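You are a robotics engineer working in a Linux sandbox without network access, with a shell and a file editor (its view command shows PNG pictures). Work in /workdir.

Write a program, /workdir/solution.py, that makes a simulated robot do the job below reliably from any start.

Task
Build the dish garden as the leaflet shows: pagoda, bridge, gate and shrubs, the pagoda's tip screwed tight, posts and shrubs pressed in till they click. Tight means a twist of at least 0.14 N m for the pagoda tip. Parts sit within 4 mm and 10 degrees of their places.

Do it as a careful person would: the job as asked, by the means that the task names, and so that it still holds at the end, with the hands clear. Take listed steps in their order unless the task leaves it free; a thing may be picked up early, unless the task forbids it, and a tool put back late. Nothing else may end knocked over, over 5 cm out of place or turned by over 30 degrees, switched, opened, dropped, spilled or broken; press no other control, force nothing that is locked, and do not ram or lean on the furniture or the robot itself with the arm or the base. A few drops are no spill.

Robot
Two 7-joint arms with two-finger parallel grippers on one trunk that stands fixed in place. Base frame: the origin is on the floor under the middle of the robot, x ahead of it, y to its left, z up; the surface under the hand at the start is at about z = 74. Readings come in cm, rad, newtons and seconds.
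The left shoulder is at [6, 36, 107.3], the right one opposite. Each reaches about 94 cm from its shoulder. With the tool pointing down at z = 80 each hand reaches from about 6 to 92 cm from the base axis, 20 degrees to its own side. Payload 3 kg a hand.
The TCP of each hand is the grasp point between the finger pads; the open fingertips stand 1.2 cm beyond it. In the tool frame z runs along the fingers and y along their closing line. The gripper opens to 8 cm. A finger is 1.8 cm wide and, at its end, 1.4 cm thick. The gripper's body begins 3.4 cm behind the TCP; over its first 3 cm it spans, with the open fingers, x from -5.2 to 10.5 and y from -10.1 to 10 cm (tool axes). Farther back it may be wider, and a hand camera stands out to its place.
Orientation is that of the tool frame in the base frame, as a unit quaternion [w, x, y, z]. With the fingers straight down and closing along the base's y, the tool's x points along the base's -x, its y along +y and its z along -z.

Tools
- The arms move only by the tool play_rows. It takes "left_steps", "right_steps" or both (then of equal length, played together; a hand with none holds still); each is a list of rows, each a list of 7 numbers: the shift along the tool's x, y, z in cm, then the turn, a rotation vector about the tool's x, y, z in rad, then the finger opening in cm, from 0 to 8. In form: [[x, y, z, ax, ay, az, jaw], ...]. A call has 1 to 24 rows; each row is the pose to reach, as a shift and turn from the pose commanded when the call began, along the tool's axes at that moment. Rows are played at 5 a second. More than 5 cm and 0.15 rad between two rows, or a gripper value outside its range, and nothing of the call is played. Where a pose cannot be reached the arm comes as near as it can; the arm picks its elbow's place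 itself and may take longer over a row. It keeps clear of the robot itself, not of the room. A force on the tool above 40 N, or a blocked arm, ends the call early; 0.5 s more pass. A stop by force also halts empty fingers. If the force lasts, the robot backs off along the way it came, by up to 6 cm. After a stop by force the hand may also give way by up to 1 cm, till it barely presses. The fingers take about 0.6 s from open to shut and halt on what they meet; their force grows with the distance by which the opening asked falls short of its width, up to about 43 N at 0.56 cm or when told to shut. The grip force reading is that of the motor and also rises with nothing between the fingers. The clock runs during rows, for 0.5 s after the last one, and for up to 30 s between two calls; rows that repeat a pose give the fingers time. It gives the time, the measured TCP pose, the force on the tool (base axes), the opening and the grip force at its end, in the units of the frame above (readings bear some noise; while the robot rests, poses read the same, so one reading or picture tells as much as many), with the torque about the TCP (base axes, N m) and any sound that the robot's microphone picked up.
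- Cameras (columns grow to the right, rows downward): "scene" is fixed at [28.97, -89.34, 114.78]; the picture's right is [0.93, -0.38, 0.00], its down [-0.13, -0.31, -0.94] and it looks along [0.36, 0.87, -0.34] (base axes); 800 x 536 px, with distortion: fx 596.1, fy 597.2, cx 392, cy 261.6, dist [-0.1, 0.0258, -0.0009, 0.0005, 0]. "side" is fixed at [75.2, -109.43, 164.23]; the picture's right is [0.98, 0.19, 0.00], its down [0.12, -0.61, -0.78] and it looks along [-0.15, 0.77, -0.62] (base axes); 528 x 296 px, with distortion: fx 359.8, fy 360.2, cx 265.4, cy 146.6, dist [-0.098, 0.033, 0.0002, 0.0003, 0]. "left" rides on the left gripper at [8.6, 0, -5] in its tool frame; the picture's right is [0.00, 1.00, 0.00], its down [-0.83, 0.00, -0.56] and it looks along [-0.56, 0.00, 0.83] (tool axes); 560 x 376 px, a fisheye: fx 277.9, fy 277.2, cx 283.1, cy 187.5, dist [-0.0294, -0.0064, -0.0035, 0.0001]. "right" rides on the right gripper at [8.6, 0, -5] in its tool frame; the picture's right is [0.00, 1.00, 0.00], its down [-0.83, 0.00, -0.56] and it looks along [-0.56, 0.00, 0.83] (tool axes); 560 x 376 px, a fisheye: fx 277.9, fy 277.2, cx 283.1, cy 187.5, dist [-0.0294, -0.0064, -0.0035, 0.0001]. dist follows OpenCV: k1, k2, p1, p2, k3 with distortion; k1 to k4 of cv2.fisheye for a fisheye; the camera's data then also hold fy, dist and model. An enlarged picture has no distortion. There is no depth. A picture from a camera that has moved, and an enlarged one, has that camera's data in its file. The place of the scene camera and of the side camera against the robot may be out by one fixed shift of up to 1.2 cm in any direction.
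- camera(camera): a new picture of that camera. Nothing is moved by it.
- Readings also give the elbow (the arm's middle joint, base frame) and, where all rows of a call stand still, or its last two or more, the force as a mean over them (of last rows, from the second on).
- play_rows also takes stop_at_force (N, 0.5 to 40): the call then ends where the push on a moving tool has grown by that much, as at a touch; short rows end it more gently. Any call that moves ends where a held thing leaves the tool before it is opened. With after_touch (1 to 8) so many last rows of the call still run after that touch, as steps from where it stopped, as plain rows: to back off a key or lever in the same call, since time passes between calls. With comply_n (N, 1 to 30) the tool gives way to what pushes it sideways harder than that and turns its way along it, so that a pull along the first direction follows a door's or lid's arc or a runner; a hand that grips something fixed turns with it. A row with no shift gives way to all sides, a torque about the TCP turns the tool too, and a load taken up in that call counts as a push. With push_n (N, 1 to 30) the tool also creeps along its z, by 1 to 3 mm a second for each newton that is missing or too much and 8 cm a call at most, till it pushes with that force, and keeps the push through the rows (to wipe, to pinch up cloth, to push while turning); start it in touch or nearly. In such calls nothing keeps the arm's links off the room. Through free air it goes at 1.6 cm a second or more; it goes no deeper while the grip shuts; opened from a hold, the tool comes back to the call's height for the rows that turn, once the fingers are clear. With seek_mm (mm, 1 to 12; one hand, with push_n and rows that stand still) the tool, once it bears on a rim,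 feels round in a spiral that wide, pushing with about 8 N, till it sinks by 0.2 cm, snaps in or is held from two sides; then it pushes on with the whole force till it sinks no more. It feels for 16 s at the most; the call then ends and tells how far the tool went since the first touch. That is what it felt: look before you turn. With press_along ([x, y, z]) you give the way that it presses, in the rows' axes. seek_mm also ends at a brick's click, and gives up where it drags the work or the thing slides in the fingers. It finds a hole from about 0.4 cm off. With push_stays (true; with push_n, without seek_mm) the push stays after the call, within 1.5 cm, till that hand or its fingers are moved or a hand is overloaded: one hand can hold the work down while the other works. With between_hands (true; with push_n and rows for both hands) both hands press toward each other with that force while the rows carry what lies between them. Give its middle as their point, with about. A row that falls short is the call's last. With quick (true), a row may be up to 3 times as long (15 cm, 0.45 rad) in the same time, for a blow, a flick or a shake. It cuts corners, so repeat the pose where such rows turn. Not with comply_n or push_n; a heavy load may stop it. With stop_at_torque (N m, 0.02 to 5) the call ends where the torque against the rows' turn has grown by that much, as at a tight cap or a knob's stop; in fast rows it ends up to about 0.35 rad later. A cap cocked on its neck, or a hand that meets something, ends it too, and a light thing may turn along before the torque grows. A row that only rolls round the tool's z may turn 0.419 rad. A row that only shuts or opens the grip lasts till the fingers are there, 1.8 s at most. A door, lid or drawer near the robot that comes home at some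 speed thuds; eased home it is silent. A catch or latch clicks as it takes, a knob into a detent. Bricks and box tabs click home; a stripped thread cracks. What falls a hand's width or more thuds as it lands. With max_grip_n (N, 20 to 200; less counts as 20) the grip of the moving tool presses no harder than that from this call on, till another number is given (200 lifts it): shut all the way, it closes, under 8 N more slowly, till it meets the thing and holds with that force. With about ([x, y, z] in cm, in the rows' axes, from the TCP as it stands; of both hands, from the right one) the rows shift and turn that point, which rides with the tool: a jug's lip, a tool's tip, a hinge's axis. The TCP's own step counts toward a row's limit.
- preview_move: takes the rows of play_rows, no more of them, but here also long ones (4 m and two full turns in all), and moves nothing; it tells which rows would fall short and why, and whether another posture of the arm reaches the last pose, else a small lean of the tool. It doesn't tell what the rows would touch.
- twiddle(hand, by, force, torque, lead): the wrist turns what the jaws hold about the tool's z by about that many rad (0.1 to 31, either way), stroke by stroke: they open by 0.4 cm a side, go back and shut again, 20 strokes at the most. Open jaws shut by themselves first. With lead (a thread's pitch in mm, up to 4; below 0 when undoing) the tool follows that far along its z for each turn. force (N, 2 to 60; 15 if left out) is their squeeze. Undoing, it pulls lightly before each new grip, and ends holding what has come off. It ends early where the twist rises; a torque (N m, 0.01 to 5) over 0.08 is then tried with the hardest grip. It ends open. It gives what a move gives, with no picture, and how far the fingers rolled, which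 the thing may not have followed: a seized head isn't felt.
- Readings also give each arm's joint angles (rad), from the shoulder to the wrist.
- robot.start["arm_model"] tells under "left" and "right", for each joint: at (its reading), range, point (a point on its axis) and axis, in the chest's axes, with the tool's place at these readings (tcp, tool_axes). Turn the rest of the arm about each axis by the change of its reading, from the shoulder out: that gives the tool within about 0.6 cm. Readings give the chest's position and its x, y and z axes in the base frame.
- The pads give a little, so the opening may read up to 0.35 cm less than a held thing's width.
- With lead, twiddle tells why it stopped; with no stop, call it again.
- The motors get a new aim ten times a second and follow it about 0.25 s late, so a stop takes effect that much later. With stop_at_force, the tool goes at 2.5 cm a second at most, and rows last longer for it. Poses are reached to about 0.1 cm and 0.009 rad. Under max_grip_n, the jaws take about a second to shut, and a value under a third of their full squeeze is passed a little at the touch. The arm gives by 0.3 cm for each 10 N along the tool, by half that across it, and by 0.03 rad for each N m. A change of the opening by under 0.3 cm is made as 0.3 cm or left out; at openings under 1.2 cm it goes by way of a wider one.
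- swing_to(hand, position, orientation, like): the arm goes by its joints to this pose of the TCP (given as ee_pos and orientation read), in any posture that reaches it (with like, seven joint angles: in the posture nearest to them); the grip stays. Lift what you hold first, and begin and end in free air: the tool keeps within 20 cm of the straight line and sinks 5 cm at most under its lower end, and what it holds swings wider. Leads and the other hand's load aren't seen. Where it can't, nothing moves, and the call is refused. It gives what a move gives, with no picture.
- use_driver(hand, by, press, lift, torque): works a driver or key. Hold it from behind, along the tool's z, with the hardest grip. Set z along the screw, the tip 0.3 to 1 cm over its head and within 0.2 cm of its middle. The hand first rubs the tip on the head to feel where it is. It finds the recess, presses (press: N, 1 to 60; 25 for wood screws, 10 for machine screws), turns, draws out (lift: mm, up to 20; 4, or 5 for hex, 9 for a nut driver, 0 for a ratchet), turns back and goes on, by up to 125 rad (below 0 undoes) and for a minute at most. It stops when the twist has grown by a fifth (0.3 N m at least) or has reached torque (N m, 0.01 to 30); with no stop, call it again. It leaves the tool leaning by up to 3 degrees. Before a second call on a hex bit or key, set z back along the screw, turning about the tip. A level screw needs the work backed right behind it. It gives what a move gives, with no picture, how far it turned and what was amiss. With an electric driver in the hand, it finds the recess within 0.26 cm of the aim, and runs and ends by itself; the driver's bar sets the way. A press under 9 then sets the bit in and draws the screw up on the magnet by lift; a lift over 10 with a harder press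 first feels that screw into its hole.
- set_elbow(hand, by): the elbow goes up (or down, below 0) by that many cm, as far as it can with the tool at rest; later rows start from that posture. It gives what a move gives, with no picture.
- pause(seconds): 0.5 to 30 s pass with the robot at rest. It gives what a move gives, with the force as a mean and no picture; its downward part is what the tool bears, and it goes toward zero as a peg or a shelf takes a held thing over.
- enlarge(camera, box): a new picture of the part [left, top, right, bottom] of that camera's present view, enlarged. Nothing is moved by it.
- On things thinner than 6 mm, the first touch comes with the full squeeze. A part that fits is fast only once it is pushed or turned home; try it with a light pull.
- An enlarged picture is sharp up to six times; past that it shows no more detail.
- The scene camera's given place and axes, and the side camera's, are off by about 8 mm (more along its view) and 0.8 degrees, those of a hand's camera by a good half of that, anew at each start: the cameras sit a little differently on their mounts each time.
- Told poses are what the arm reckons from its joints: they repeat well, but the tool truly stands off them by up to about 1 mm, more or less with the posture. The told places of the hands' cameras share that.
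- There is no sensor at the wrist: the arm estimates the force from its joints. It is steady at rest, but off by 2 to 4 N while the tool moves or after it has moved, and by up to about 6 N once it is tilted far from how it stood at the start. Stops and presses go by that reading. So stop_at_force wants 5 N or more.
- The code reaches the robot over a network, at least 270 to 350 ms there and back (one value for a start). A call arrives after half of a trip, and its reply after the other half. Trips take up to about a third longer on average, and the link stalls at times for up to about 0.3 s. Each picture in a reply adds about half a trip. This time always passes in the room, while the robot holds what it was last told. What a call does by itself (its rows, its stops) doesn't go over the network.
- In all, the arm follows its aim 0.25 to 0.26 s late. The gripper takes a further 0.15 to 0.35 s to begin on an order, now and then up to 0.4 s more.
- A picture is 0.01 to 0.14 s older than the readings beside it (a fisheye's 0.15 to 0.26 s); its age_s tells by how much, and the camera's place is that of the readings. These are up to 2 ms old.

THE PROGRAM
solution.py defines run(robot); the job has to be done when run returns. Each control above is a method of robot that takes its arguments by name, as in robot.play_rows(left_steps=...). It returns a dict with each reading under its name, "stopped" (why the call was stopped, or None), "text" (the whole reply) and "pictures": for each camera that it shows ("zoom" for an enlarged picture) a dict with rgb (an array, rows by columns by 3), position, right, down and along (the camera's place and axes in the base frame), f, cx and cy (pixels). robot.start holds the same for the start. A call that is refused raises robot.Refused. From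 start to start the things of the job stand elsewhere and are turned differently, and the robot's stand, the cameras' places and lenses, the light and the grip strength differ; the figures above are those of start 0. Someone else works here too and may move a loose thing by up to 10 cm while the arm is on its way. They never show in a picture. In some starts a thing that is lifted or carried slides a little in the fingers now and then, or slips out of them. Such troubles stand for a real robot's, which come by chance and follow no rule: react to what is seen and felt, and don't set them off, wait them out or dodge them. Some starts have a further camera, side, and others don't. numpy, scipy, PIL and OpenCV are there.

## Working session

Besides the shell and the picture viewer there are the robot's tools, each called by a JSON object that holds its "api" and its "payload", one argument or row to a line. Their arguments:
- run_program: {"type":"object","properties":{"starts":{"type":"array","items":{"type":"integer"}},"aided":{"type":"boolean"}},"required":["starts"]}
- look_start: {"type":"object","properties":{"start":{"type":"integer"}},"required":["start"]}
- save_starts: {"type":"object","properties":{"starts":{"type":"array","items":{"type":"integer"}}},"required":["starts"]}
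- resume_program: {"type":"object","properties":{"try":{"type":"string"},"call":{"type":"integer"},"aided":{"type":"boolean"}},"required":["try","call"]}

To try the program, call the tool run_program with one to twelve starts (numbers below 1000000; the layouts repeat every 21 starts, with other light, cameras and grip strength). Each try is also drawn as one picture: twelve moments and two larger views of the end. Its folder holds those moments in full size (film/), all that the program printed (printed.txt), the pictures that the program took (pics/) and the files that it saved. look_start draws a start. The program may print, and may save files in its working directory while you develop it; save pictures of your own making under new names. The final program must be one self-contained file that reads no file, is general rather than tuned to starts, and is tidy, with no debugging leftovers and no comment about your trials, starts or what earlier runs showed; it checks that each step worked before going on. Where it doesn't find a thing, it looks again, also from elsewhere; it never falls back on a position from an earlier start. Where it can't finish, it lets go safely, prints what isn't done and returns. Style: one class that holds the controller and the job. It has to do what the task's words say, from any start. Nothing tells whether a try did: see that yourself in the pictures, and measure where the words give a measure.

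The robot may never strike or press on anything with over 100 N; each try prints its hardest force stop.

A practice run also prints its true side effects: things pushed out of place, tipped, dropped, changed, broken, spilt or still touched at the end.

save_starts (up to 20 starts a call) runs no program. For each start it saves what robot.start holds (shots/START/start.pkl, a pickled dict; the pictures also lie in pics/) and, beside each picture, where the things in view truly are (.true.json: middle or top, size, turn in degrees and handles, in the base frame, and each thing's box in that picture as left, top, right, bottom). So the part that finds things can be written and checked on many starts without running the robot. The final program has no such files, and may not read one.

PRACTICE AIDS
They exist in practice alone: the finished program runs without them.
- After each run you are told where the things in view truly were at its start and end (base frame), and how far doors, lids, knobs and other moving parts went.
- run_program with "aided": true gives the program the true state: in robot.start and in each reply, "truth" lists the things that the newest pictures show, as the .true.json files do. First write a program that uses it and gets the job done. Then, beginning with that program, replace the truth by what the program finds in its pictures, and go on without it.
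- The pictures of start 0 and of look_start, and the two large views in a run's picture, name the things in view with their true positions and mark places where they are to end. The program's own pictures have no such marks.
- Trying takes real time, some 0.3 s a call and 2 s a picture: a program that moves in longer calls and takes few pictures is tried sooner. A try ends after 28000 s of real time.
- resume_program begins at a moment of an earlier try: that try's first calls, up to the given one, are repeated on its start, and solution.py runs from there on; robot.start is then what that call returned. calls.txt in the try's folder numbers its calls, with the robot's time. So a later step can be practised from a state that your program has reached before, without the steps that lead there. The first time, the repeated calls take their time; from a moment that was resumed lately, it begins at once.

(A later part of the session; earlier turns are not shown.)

```bash
cd /workdir && ls && wc -l p*.py x_*.py && cat p1_geometry.py p2_shapes.py
```

```text
ba.py
ba2.py
build.py
dev.py
dishviews.pkl
eye0.pkl
lib0.py
m1.py
m2.py
m3.py
m4.py
mont.py
old
ortho.py
p1_geometry.py
p2_shapes.py
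p3_vision.py
p4_arm.py
p5_kinds.py
p6_finder.py
pics
pr.sh
runs
shots
solution.py
start0
t1.py
t2.py
t3.py
t_clear.py
tr.py
v
x_a.py
x_b.py
x_const.py
x_core.py
x_g.py
x_h.py
x_kin.py
   99 p1_geometry.py
  154 p2_shapes.py
  168 p3_vision.py
  172 p4_arm.py
  145 p5_kinds.py
  126 p6_finder.py
   37 x_a.py
   23 x_b.py
    3 x_const.py
   59 x_core.py
  156 x_g.py
   28 x_h.py
   24 x_kin.py
 1194 total
"""Build the dish garden: pagoda, bridge, shrubs and gate, in the leaflet's order.

Lengths are in cm. A pose is a 4 x 4 matrix. Things are found by their colour and then measured by
fitting their known edges to the pictures of the hand cameras, which are calibrated on the dish.
"""
import itertools
from types import SimpleNamespace

import cv2
import numpy as np
from scipy import ndimage
from scipy.spatial.transform import Rotation

X, Y, Z = np.eye(3)
HANDS = ("left", "right")
TABLE = 74.0

# The dish in its own frame: x runs toward the pagoda's end, y away from the name plate.
LAWN, ROD_TOP = 3.3, 16.92
ROD, BRIDGE = (8.5, 4.0), (-1.0, -3.5)
SHRUB_SOCKETS = ((-2.0, 5.8), (-10.0, 6.0), (10.8, -5.5))
POST_SOCKETS = ((-10.0, -0.4), (-10.0, -6.6))


# ------------------------------------------------------------------------------------ poses

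def pose(position=(0, 0, 0), rotvec=(0, 0, 0)):
    T = np.eye(4)
    T[:3, :3] = cv2.Rodrigues(np.asarray(rotvec, float))[0]
    T[:3, 3] = position
    return T


def shift(x=0.0, y=0.0, z=0.0):
    return pose((x, y, z))


def turn(axis, degrees):
    return pose(rotvec=np.asarray(axis, float) * np.radians(degrees))


def flat(x, y, z, yaw):
    return pose((x, y, z), Z * np.radians(yaw))


def moved(T, by):
    """The pose T shifted along the axes of its parent frame."""
    return pose(by) @ T


def inv(T):
    out = np.eye(4)
    out[:3, :3] = T[:3, :3].T
    out[:3, 3] = -T[:3, :3].T @ T[:3, 3]
    return out


def carry(T, points):
    return np.asarray(points, float) @ T[:3, :3].T + T[:3, 3]


def rotvec_of(T):
    return Rotation.from_matrix(T[:3, :3]).as_rotvec()


def yaw_of(T):
    return np.degrees(np.arctan2(T[1, 0], T[0, 0]))


def unit(v):
    v = np.asarray(v, float)
    return v / (np.linalg.norm(v, axis=-1, keepdims=True) + 1e-12)


def angle(a, b):
    return np.degrees(np.arccos(np.clip(unit(a) @ unit(b), -1, 1)))


def swing(a, b):
    """The smallest rotation that takes direction a to direction b."""
    return turn(unit(np.cross(a, b)), angle(a, b))


def gap(A, B):
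    return np.linalg.norm(A[:3, 3] - B[:3, 3])


def twist(A, B):
    return np.degrees(np.linalg.norm(rotvec_of(inv(A) @ B)))


def blend(A, B, share):
    return pose((B[:3, 3] - A[:3, 3]) * share) @ A @ pose(rotvec=rotvec_of(inv(A) @ B) * share)


DOWN = turn(Y, 180)
LEAFLET_FACE = shift(z=0.35) @ turn(X, 60.1)


# ----------------------------------------------------------------------------------- shapes
# A shape is a list of edges (two ends, the normals of the two faces beside it, and whether it
# shows only as an outline) with a list of convex solids (face planes) that hide what is behind.

def oblong(width, depth, z, x=0.0, y=0.0):
    return np.array([[x + i * width / 2, y + j * depth / 2, z] for i, j in ((1, -1), (1, 1), (-1, 1), (-1, -1))])


def circle(radius, z, x=0.0, y=0.0, sides=36):
    a = (np.arange(sides) + 0.5) * 2 * np.pi / sides
    return np.c_[x + radius * np.cos(a), y + radius * np.sin(a), np.full(sides, z)]


def loft(rings, creases=None, round_=False):
    """A solid through a stack of convex rings; only the rings in creases are sharp edges."""
    rings = [np.asarray(r, float) for r in rings]
    nexts = [np.roll(r, -1, 0) for r in rings]
    up = unit(np.cross(rings[0][1] - rings[0][0], rings[0][2] - rings[0][1]))
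    ends = np.tile(up, (len(rings[0]), 1))
    faces = [-ends] + [unit(np.cross(n - r, s - r)) for r, n, s in zip(rings, nexts, rings[1:])] + [ends]
    edges, solids = [], []
    for k, (ring, after) in enumerate(zip(rings, nexts)):
        soft = creases is not None and k not in creases
        edges += [(*edge, soft) for edge in zip(ring, after, faces[k], faces[k + 1])]
    for low, high, sides in zip(rings, rings[1:], faces[1:]):
        edges += [(*edge, round_) for edge in zip(low, high, sides, np.roll(sides, 1, 0))]
        solids.append(np.r_[np.c_[sides, (sides * low).sum(1)], [[*-up, -up @ low[0]], [*up, up @ high[0]]]])
    return edges, solids


def block(width, depth, low, high, x=0.0, y=0.0):
    return loft([oblong(width, depth, low, x, y), oblong(width, depth, high, x, y)])


def lathe(profile, creases=None, x=0.0, y=0.0):
    return loft([circle(r, z, x, y) for r, z in profile], creases, round_=True)


def drawn(points, normal=Z, closed=True):
    """Lines on a face: the rim of a hole or the border of a painted patch."""
    points = np.asarray(points, float)
    pairs = list(zip(points, np.roll(points, -1, 0)))
    return [(a, b, normal, normal, False) for a, b in (pairs if closed else pairs[:-1])], []


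def placed(T, shape):
    R = T[:3, :3]
    edges = [(carry(T, a), carry(T, b), R @ m, R @ n, soft) for a, b, m, n, soft in shape[0]]
    return edges, [place_solid(T, planes) for planes in shape[1]]


def place_solid(T, planes):
    normals = planes[:, :3] @ T[:3, :3].T
    return np.c_[normals, planes[:, 3] + normals @ T[:3, 3]]


def model(shapes, step=0.15, rough=()):
    """Points along the edges of some shapes; the outline of the rough ones counts for less."""
    rows, solids = [], []
    for index, (edges, hulls) in enumerate(list(shapes) + list(rough)):
        solids += hulls
        for a, b, m, n, soft in edges:
            count = max(1, int(np.linalg.norm(b - a) / step))
            slack = 0.25 if index >= len(shapes) else 0.0
            rows += [np.r_[a + (b - a) * (i + 0.5) / count, unit(b - a), m, n, soft, slack] for i in range(count)]
    rows = np.array(rows)
    return SimpleNamespace(points=rows[:, :3], along=rows[:, 3:6], face_a=rows[:, 6:9], face_b=rows[:, 9:12],
                           soft=rows[:, 12] > 0, slack=rows[:, 13], solids=solids,
                           middle=(rows[:, :3].min(0) + rows[:, :3].max(0)) / 2)


def storey_shapes(width, low, high):
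    side, half = width / 2 + 0.02, 0.175 * width
    sill, top = low + 0.15 * (high - low), low + 0.75 * (high - low)
    pane = drawn([[side, -half, sill], [side, half, sill], [side, half, top], [side, -half, top]], X)
    return [block(width, width, low, high), drawn(oblong(0.88, 0.88, high)), drawn(oblong(0.88, 0.88, low), -Z),
            *(placed(turn(Z, 90 * k), pane) for k in range(4))]


def plinth_shapes():
    return [block(4.8, 4.8, 0, 1.4), drawn(oblong(0.88, 0.88, 0), -Z), *storey_shapes(3.6, 1.4, 3.4)]


def roof_shapes(width, ridge, height):
    rings = [oblong(width, width, 0), oblong(width, width, 0.9), oblong(ridge, ridge, height)]
    return [loft(rings), drawn(oblong(0.88, 0.88, height)), drawn(oblong(0.88, 0.88, 0), -Z)]


def tip_shapes():
    return [lathe([(1.08, 0), (1.08, 1.3), (0.59, 1.6)], (0, 1)), drawn(circle(0.337, 0, sides=16), -Z),
            lathe([(0.59, 1.6), (0.77, 2.1), (0.286, 2.84), (0.097, 3.61)], (3,))]


def deck_shapes():
    def top(x):
        return 2.4 - 1.32 * (x / 5) ** 2
    side = np.array([[-5, 0, 0], [5, 0, 0], *([x, 0, top(x)] for x in np.linspace(5, -5, 15))])
    span = np.linspace(-2.385, 2.385, 7)
    ends = [drawn([[x, -2.5, 0], [x, 2.5, 0], [x, 2.5, 1.08], [x, -2.5, 1.08]], X * np.sign(x)) for x in (-5, 5)]
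    slots = [drawn([[x, y - 0.28, top(x)] for x in span] + [[x, y + 0.28, top(x)] for x in span[::-1]])
             for y in (-1.7, 1.7)]
    return [loft([side + [0, y, 0] for y in (2.5, -2.5)], round_=True), *ends, *slots]


def railing_shapes():
    def arch(x):
        return 3.92 - 0.56 * (x / 3.9) ** 2
    def rail(radius, points):
        return loft([circle(radius, 0, sides=12)[:, [2, 0, 1]] + p for p in points], (0, len(points) - 1), True)
    return [block(4.6, 0.45, 0, 1.7), rail(0.22, [[-3.6, 0, 1.83], [3.6, 0, 1.83]]),
            rail(0.24, [[x, 0, arch(x)] for x in np.linspace(-4.05, 4.05, 7)]),
            *(block(0.38, 0.44, 1.6, arch(x), x) for x in (-3.6, -1.8, 0, 1.8, 3.6))]


def post_shapes():
    return [lathe([(0.26, -1.2), (0.4, -1.03), (0.4, 0)], (0, 2)), lathe([(0.765, 0), (0.765, 1.0)]),
            lathe([(0.745, 1.0), (0.745, 6.63)]), lathe([(0.3, 6.63), (0.3, 7.53), (0.16, 7.73)], (0, 2))]


def shrub_shapes():
    return [lathe([(0.17, -1.2), (0.3, -1.02), (0.3, 0)], (0, 2)),
            lathe([(0.655, 0), (0.52, 0.35), (0.47, 0.8), (0.48, 1.3)], (0,))]


def crown_shapes():
    return [lathe([(1.9 * np.sin(a), 3.1 - 1.9 * np.cos(a)) for a in np.radians(np.arange(15, 180, 15))], ())]


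def lintel_shapes():
    holes = [drawn(circle(0.363, z, x, sides=16), n) for x in (-3.1, 3.1) for z, n in ((0, -Z), (1.4, Z))]
    return [block(10.4, 2.0, 0, 1.4), *holes]


def dish_shapes():
    shapes = [drawn(oblong(29.82, 19.82, 3.56)), drawn(oblong(28.6, 18.6, 3.56))]
    for spots, radii in ((SHRUB_SOCKETS, (0.75, 0.313)), (POST_SOCKETS, (0.85, 0.426))):
        shapes += [drawn(circle(r, LAWN, x, y, 20)) for x, y in spots for r in radii]
    for i in (-1, 1):
        shapes.append(block(0.45, 6.15, LAWN, LAWN + 0.65, BRIDGE[0] + i * 5.36, BRIDGE[1]))
        shapes += [block(1.48, 0.45, LAWN, LAWN + 0.65, BRIDGE[0] + i * 4.4, BRIDGE[1] + j * 2.85) for j in (-1, 1)]
    stud = [(0.293, 15.54), (0.293, ROD_TOP - 0.1), (0.2, ROD_TOP)]
    return shapes + [block(0.74, 0.74, LAWN, 15.34, *ROD), lathe(stud, (2,), *ROD)]


def leaflet_shapes():
    lines = [drawn([[x, 0.83, 0], [x, 27.17, 0]], closed=False) for x in np.linspace(-20.04, 20.04, 5)]
    lines += [drawn([[-20.04, y, 0], [20.04, y, 0]], closed=False) for y in np.linspace(0.83, 27.17, 4)]
    return [placed(LEAFLET_FACE, shape) for shape in (block(42.2, 30.15, -0.3, 0, y=15.075), *lines)]


def rack_shapes():
    return [block(21.05, 20.4, 0, 1.95), *(drawn(circle(0.32, 1.95, x, 7.28, 12)) for x in (-7.23, 0, 7.23))]
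```

```bash
cd /workdir && cat p3_vision.py p4_arm.py
```

```text
# ----------------------------------------------------------------------------------- vision

def project(view, points):
    x, y, z = ((np.atleast_2d(points) - view.T[:3, 3]) @ view.T[:3, :3]).T
    if view.lens == "fisheye":
        r = np.hypot(x, y) + 1e-9
        t = np.minimum(np.arctan2(r, z), 1.4)
        scale = t * np.polyval([*view.dist[::-1], 1], t * t) / r
    else:
        scale = 1 / np.maximum(z, 1e-3)
        if view.lens == "radial":
            scale = scale * np.polyval([view.dist[1], view.dist[0], 1], np.minimum((x * x + y * y) * scale ** 2, 1.5))
    return np.c_[view.cx + view.fx * x * scale, view.cy + view.fy * y * scale]


def sample(image, uv):
    """The picture's values at any array of pixel positions."""
    rows = uv.reshape(-1, 2).astype(np.float32)
    rows = np.r_[rows, np.zeros((-len(rows) % 256, 2), np.float32)].reshape(-1, 256, 2)
    values = cv2.remap(image, rows, None, cv2.INTER_LINEAR, borderMode=cv2.BORDER_REPLICATE)
    return values.reshape(-1, *image.shape[2:])[:uv.size // 2].reshape(*uv.shape[:-1], *image.shape[2:])


def hidden(eye, points, solids, depth=0.03):
    """Which points lie behind one of the convex solids as seen from the eye."""
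    out = np.zeros(len(points), bool)
    rays = points - eye
    for planes in solids:
        room = planes[:, 3] - depth - planes[:, :3] @ eye
        rate = rays @ planes[:, :3].T
        cross = room / np.where(np.abs(rate) < 1e-9, 1e-9, rate)
        enter = np.where(rate < 0, cross, 0).max(1)
        out |= np.maximum(enter, 0) < np.where(rate >= 0, cross, 1).min(1).clip(max=1)
    return out


def in_sight(view, points, margin=4):
    uv = project(view, points)
    ahead = unit(points - view.T[:3, 3]) @ view.T[:3, 2] > 0.45
    inside = ((uv >= margin) & (uv < np.array(view.rgb.shape[1::-1]) - margin)).all(1)
    return ahead & inside & ~hidden(view.T[:3, 3], points, view.screens, -0.1)


def outline(view, shape, T):
    """The edges of a model that the view should show: points, pixels and normals in the picture."""
    eye = carry(inv(T), view.T[:3, 3])
    sight = unit(eye - shape.points)
    a, b = (shape.face_a * sight).sum(1), (shape.face_b * sight).sum(1)
    rim = (a > 0) != (b > 0)
    index = np.flatnonzero(np.where(shape.soft, rim, np.maximum(a, b) > 0.08))
    index = index[np.abs((shape.along[index] * sight[index]).sum(1)) < 0.97]
    index = index[~hidden(eye, shape.points[index], shape.solids)]
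    index = index[in_sight(view, carry(T, shape.points[index]))]
    points = carry(T, shape.points[index])
    uv = project(view, points)
    along = unit(project(view, points + 0.01 * shape.along[index] @ T[:3, :3].T) - uv)
    return SimpleNamespace(index=index, points=points, uv=uv, normal=along[:, ::-1] * [1, -1], rim=rim[index])


def find_edges(view, shape, T, reach):
    """For each expected edge point, how far off the nearest strong edge lies (reach is in cm)."""
    seen = outline(view, shape, T)
    seen.slope = np.stack([((project(view, seen.points + 0.01 * e) - seen.uv) * seen.normal).sum(1) * 100
                           for e in np.eye(3)], 1)
    seen.miss = seen.weight = seen.strength = np.zeros(len(seen.index))
    if len(seen.index) == 0:
        return seen
    scale = np.linalg.norm(seen.slope, axis=1)
    slack = shape.slack[seen.index] * scale
    window = np.maximum(np.maximum(reach * scale, slack * 1.5), 1.5)
    half = min(2.0 * window.max(), 70)
    offsets = np.linspace(-half, half, 2 * int(half) + 1 if half > 12 else 49)
    line = seen.uv[:, None] + offsets[:, None] * seen.normal[:, None]
    tangent = (seen.normal[:, ::-1] * [1, -1])[:, None]
    profile = sum(sample(view.smooth, line + k * tangent) for k in (-1.5, 0, 1.5)) / 3
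    step = offsets[1] - offsets[0]
    level = ndimage.uniform_filter1d(profile.mean(2), 2 * int(8 / step) + 1, axis=1)
    change = np.linalg.norm(np.gradient(profile, step, axis=1), axis=2)
    strength = change / np.sqrt(level + 10) * view.gain
    left, mid, right = change[:, :-2], change[:, 1:-1], change[:, 2:]
    merit = np.sqrt(strength[:, 1:-1]) * np.exp(-0.5 * (offsets[1:-1] / window[:, None]) ** 2)
    best = np.where((mid >= left) & (mid >= right), merit, 0).argmax(1)
    rows = np.arange(len(best))
    l, m, r = left[rows, best], mid[rows, best], right[rows, best]
    seen.miss = offsets[best + 1] + step * np.clip(0.5 * (l - r) / np.minimum(l - 2 * m + r, -1e-6), -1, 1)
    seen.strength = strength[rows, best + 1]
    seen.close = np.abs(seen.miss) < np.maximum(1.3, 0.05 * scale) + slack
    sure = seen.strength ** 2 / (seen.strength ** 2 + 1)
    seen.weight = sure / (1 + (seen.miss / (0.5 * window)) ** 2) ** 2 / (1 + (0.03 * scale) ** 2 + slack ** 2)
    return seen


def narrowing(reach):
    return [r for r in (1.2, 0.8, 0.8, 0.5, 0.5, 0.3, 0.3, 0.2, 0.2, 0.12, 0.12, 0.07, 0.07, 0.04, 0.04) if r <= reach]


def fit(views, shape, T, spread, reach=0.3, axes=np.eye(3)):
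    """Move a model onto the edges in the views.

    spread tells how far it may shift (cm) and turn (degrees) along the three given axes.
    Returns the pose and the share of its edges that were found.
    """
    prior = 1 / (np.array(spread, float) * np.repeat([1, np.pi / 180], 3) + 1e-6) ** 2
    total, share = np.zeros(6), 0.0
    for window in narrowing(reach):
        middle = carry(T, shape.middle)
        H, b, found, expected = np.diag(prior), -prior * total, 0.0, 0
        for view in views:
            seen = find_edges(view, shape, T, window)
            if len(seen.index):
                J = np.c_[seen.slope @ axes, np.cross(seen.points - middle, seen.slope) @ axes]
                H = H + J.T @ (J * seen.weight[:, None])
                b = b + J.T @ (seen.weight * seen.miss)
                found += (seen.close * np.clip(seen.strength, 0, 1)).sum()
                expected += len(seen.index)
        step = np.linalg.solve(H, b)
        total += step
        T = pose(middle + axes @ step[:3], axes @ step[3:]) @ pose(-middle) @ T
        share = found / max(expected, 25)
    return T, share


def edge_maps(view, blur):
    """Edge strength for eight directions, widened so that a coarse search finds it."""
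    image = cv2.GaussianBlur(view.smooth, (0, 0), max(0.4 * blur, 0.5))
    gx, gy = (cv2.Sobel(image, cv2.CV_32F, *d) / 8 for d in ((1, 0), (0, 1)))
    norm = view.gain * max(0.5 * blur, 1) / np.sqrt(cv2.blur(image.mean(2), (9, 9)) + 10)
    maps = np.array([np.linalg.norm(gx * np.cos(a) + gy * np.sin(a), axis=2) * norm
                     for a in np.arange(8, dtype=np.float32) * np.float32(np.pi / 8)])
    maps = np.maximum(maps - 0.8 * np.roll(maps, 4, 0), 0)
    return np.array([cv2.GaussianBlur(m / (m + 1.5), (0, 0), max(0.5 * blur, 0.5)) for m in maps])


def search(view, shape, guesses, radius, keep=3):
    """Slide each guessed pose over the picture, level and within radius, and keep the best few."""
    middle = carry(guesses[0], shape.middle)
    scale = view.fx / np.linalg.norm(middle - view.T[:3, 3])
    pitch = max(radius / 8, 1.5 / scale)
    maps = edge_maps(view, pitch * scale)
    grid = np.array([(x, y, 0) for x, y in itertools.product(np.arange(-radius, radius + 1e-6, pitch), repeat=2)])
    slides = project(view, middle + grid) - project(view, middle)
    results = []
    for T in guesses:
        seen = outline(view, shape, T)
        if len(seen.index) < 12:
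            continue
        pick = slice(None, None, 1 + len(seen.index) // 160)
        bins = np.round(np.arctan2(seen.normal[pick, 1], seen.normal[pick, 0]) * 8 / np.pi).astype(int) % 8
        uv = np.round(seen.uv[pick] + slides[:, None]).astype(int)
        weights = np.where(seen.rim[pick], 1.0, 0.6)
        values = maps[bins, uv[..., 1].clip(0, maps.shape[1] - 1), uv[..., 0].clip(0, maps.shape[2] - 1)]
        scores = values @ weights / weights.sum()
        results.append((scores.max(), moved(T, grid[scores.argmax()])))
    return [T for _, T in sorted(results, key=lambda r: -r[0])[:keep]]


def make_view(picture, correction=np.eye(4), screens=(), white=None):
    T = np.eye(4)
    T[:3] = np.array([picture[k] for k in ("right", "down", "along", "position")], float).T
    T[:3, :3] = Rotation.from_matrix(T[:3, :3]).as_matrix()
    rgb = np.asarray(picture["rgb"])
    return SimpleNamespace(T=T @ correction, told=T, rgb=rgb, screens=list(screens), white=white, gain=2.5,
                           smooth=cv2.GaussianBlur(rgb.astype(np.float32), (0, 0), 0.9),
                           fx=picture["f"], fy=picture.get("fy", picture["f"]),
                           cx=picture["cx"] - 0.3, cy=picture["cy"] - 0.3,
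                           lens=picture.get("model", "pinhole"), dist=picture.get("dist"))


# ------------------------------------------------------------------------------------- arms

def make_arm(data, chest):
    points = np.array(data["point"]) + chest
    axes = unit(data["axis"])
    tool = np.eye(4)
    tool[:3, :3] = Rotation.from_matrix(np.array(data["tool_axes"]).T).as_matrix()
    tool[:3, 3] = np.array(data["tcp"]) + chest
    cross = np.array([np.cross(np.eye(3), a) for a in axes])
    low, high = np.array(data["range"]).T
    return SimpleNamespace(points=points, axes=axes, cross=cross, tool=tool, at=np.array(data["at"]),
                           low=low, high=high, shoulder=points[0], sign=np.sign(axes[0, 2]))


def forward(arm, joints):
    """For rows of joint angles: the tool's poses, the joints' axes and a point on each axis."""
    R, p = np.tile(np.eye(3), (len(joints), 1, 1)), np.zeros((len(joints), 3))
    axes, points = [], []
    for k, change in enumerate((joints - arm.at).T[:, :, None, None]):
        axes.append(R @ arm.axes[k])
        points.append(R @ arm.points[k] + p)
        R = R @ (np.eye(3) + np.sin(change) * arm.cross[k] + (1 - np.cos(change)) * (arm.cross[k] @ arm.cross[k]))
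        p = points[-1] - R @ arm.points[k]
    T = np.tile(np.eye(4), (len(joints), 1, 1))
    T[:, :3, :3], T[:, :3, 3] = R @ arm.tool[:3, :3], R @ arm.tool[:3, 3] + p
    return T, np.stack(axes, 1), np.stack(points, 1)


def solve(arm, targets, joints, rounds, rest=None):
    """Damped least squares from the given joints. Returns them and how far each pose is missed (cm)."""
    for count in range(rounds + 1):
        T, axes, points = forward(arm, joints)
        error = np.c_[(targets[:, :3, 3] - T[:, :3, 3]) / 100,
                      Rotation.from_matrix(targets[:, :3, :3] @ T[:, :3, :3].transpose(0, 2, 1)).as_rotvec()]
        if count == rounds:
            return joints, np.linalg.norm(error * np.repeat([100, 30], 3), axis=1)
        pull = 0 * joints if rest is None or count > rounds - 6 else 0.3 * (rest - joints) * [0, 0, 1, 0, 0.5, 0, 0]
        Jt = np.concatenate([np.cross(axes, T[:, None, :3, 3] - points) / 100, axes], 2)
        J = Jt.transpose(0, 2, 1)
        error = error - (J @ pull[..., None])[..., 0]
        step = pull + (Jt @ np.linalg.solve(J @ Jt + 2e-4 * np.eye(6), error[..., None]))[..., 0]
        step /= np.maximum(1, np.abs(step).max(1, keepdims=True) / 0.35)
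        joints = np.clip(joints + step, arm.low, arm.high)
        joints[:, 3] = np.maximum(joints[:, 3], 0.5)


def bearing(arm, point):
    return np.degrees(np.arctan2(point[1] - arm.shoulder[1], point[0] - arm.shoulder[0]))


def lean_and_spin(arm, T):
    """A tool pose as a lean away from straight down and a spin that lies within the wrist's range."""
    lean = swing(-Z, T[:3, 2])
    middle = bearing(arm, T[:3, 3]) + 45 * arm.sign
    return rotvec_of(lean), middle + (yaw_of(inv(lean) @ T @ inv(DOWN)) - middle + 180) % 360 - 180


def awkwardness(arm, joints, miss):
    """A cost for each posture; inf where it misses its pose or comes near a joint's end."""
    room = np.minimum(joints - arm.low, arm.high - joints)[:, [0, 1, 2, 4, 5, 6]].min(1)
    cost = (2 * np.maximum(0, 0.45 - joints[:, 5]) * (1 + 4 * np.abs(joints[:, 4])) + 0.5 * joints[:, 4] ** 2
            + 2 * np.maximum(0, 0.85 - joints[:, 3]) + 4 * np.maximum(0, 0.35 - room) + 0.5 * joints[:, 2] ** 4)
    return np.where((miss < 0.1) & (room > 0.06) & (np.abs(joints[:, 4]) < 1.9), cost, np.inf)


def natural(arm, targets):
    """The elbow-up posture for each tool pose, and its awkwardness."""
    targets = np.array(targets)
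    heading = np.radians([bearing(arm, T[:3, 3]) for T in targets])
    spin = np.radians([lean_and_spin(arm, T)[1] for T in targets])
    rest = np.tile([0, 0.5, 0, 1.8, 0, 0.9, 0], (len(targets), 1))
    rest[:, 0], rest[:, 6] = arm.sign * heading, arm.sign * (heading - spin)
    joints, miss = solve(arm, targets, np.clip(rest, arm.low, arm.high), 22, rest)
    return joints, awkwardness(arm, joints, miss)


def follow(arm, joints, path):
    """The postures that the arm takes along a path of rows, and their awkwardness."""
    postures, misses = [np.array([joints])], []
    for T in path:
        posture, miss = solve(arm, T[None], postures[-1], 3)
        postures.append(posture)
        misses.append(miss)
    postures = np.concatenate(postures[1:])
    return postures, awkwardness(arm, postures, np.concatenate(misses))


def line(start, end, step=4.0):
    count = int(np.ceil(max(gap(start, end) / step, twist(start, end) / 7, 1e-6)))
    return [blend(start, end, (k + 1) / count) for k in range(count)]


def route(arm, start, end, ease=1.0):
    """Poses from start to end, with the wrist spinning the way round that its range allows.

    With ease under 1 the tool is upright midway, and leans only over that share of the way at each end.
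    """
    (lean_a, spin_a), (lean_b, spin_b) = lean_and_spin(arm, start), lean_and_spin(arm, end)
    if twist(start, end) < 25:
        spin_b = spin_a + (spin_b - spin_a + 180) % 360 - 180
    leaning = np.linalg.norm(lean_b - lean_a) if ease == 1 else max(map(np.linalg.norm, (lean_a, lean_b))) / ease
    count = int(np.ceil(max(gap(start, end) / 4, (leaning + abs(np.radians(spin_b - spin_a))) / 0.13, 1e-6)))
    return [pose(start[:3, 3] + (end[:3, 3] - start[:3, 3]) * s,
                 lean_a * max(0, 1 - s / ease) + lean_b * max(0, 1 - (1 - s) / ease))
            @ turn(Z, spin_a + (spin_b - spin_a) * s) @ DOWN for s in np.arange(1, count + 1) / count]


def tool_at(point, spin=0.0, tilt=0.0):
    """A tool pose; with tilt above zero the fingers lean away from the camera, which comes down."""
    return flat(*point, spin) @ turn(Y, -tilt) @ DOWN


# -------------------------------------------------------------------------------- clearance
# A box is a pose, three half sizes and a margin that is added all round.

def box(width, depth, low, high, x=0.0, y=0.0, margin=0.0):
    return shift(x, y, (low + high) / 2), np.array([width, depth, high - low]) / 2, margin


def boxes_at(T, boxes):
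    return [(T @ B, half, margin) for B, half, margin in boxes]


def box_solid(B, half, margin=0.0):
    return place_solid(B, np.c_[np.r_[np.eye(3), -np.eye(3)], np.tile(half + margin, 2)])


def finger_boxes(jaw):
    return [part for side in (-1, 1) for part in (
        box(1.3, 1.25, -1.4, 0.85, y=side * (jaw / 2 + 0.72), margin=0.25),
        box(1.6, 2.2, -3.5, -1.8, y=side * (jaw / 2 + 1.3), margin=0.25))]


def body_boxes():
    """The palm, its motor box, the camera on its stalk, and the wrist."""
    camera = shift(9.1, 0, -8.0) @ turn(Y, 45)
    return [box(3.6, 20.0, -6.0, -3.9, margin=0.5), box(5.2, 20.0, -11.5, -6.2, margin=0.7),
            box(2.2, 6.0, -9.2, -5.3, x=-4.1, margin=0.3), *boxes_at(camera, [box(3.1, 3.1, -1.55, 1.55, margin=0.2)]),
            box(5.0, 1.0, -11.0, -9.6, x=5.0, margin=0.4), box(5.0, 3.0, -15.0, -12.0, x=5.0, margin=1.5),
            box(0.0, 0.0, -25.0, -14.0, margin=5.0)]


FOREARM = [box(0.0, 12.0, -34.0, 0.0, margin=5.8)]


def forearm_poses(arm, joints):
    _, axes, points = forward(arm, joints)
    along, across = arm.sign * axes[:, 4], axes[:, 5]
    T = np.tile(np.eye(4), (len(joints), 1, 1))
    T[:, :3] = np.stack([np.cross(across, along), across, along, points[:, 4]], 2)
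    return T


def clearance(poses, boxes, obstacles, far=3.0):
    """For each pose, the smallest gap (up to far) between the boxes that ride on it and the obstacles."""
    own, half, margin = (np.array(v) for v in zip(*boxes))
    other, other_half, other_margin = (np.array(v) for v in zip(*obstacles))
    own = np.asarray(poses)[:, None] @ own
    centres = np.einsum("mij,nkmi->nkmj", other[:, :3, :3], own[:, :, None, :3, 3] - other[:, :3, 3])
    distance = np.linalg.norm(np.maximum(np.abs(centres) - other_half, 0), axis=3)
    n, k, m = np.nonzero(distance < (np.linalg.norm(half, axis=1) + margin + far)[:, None] + other_margin)
    turned = own[n, k, :3, :3].transpose(0, 2, 1) @ other[m, :3, :3]
    crossed = np.cross(turned[:, :, None], np.eye(3)).reshape(-1, 9, 3)
    nearest = centres[n, k, m] - np.clip(centres[n, k, m], -other_half[m], other_half[m])
    axes = unit(np.concatenate([np.tile(np.eye(3), (len(n), 1, 1)), turned, crossed, nearest[:, None]], 1))
    gaps = (np.abs(axes @ centres[n, k, m, :, None]) - np.abs(axes) @ other_half[m, :, None]
            - np.abs(axes @ turned.transpose(0, 2, 1)) @ half[k, :, None]).max((1, 2), initial=-far)
    out = np.full(len(own), far)
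    np.minimum.at(out, n, gaps - margin[k] - other_margin[m])
    return out
```

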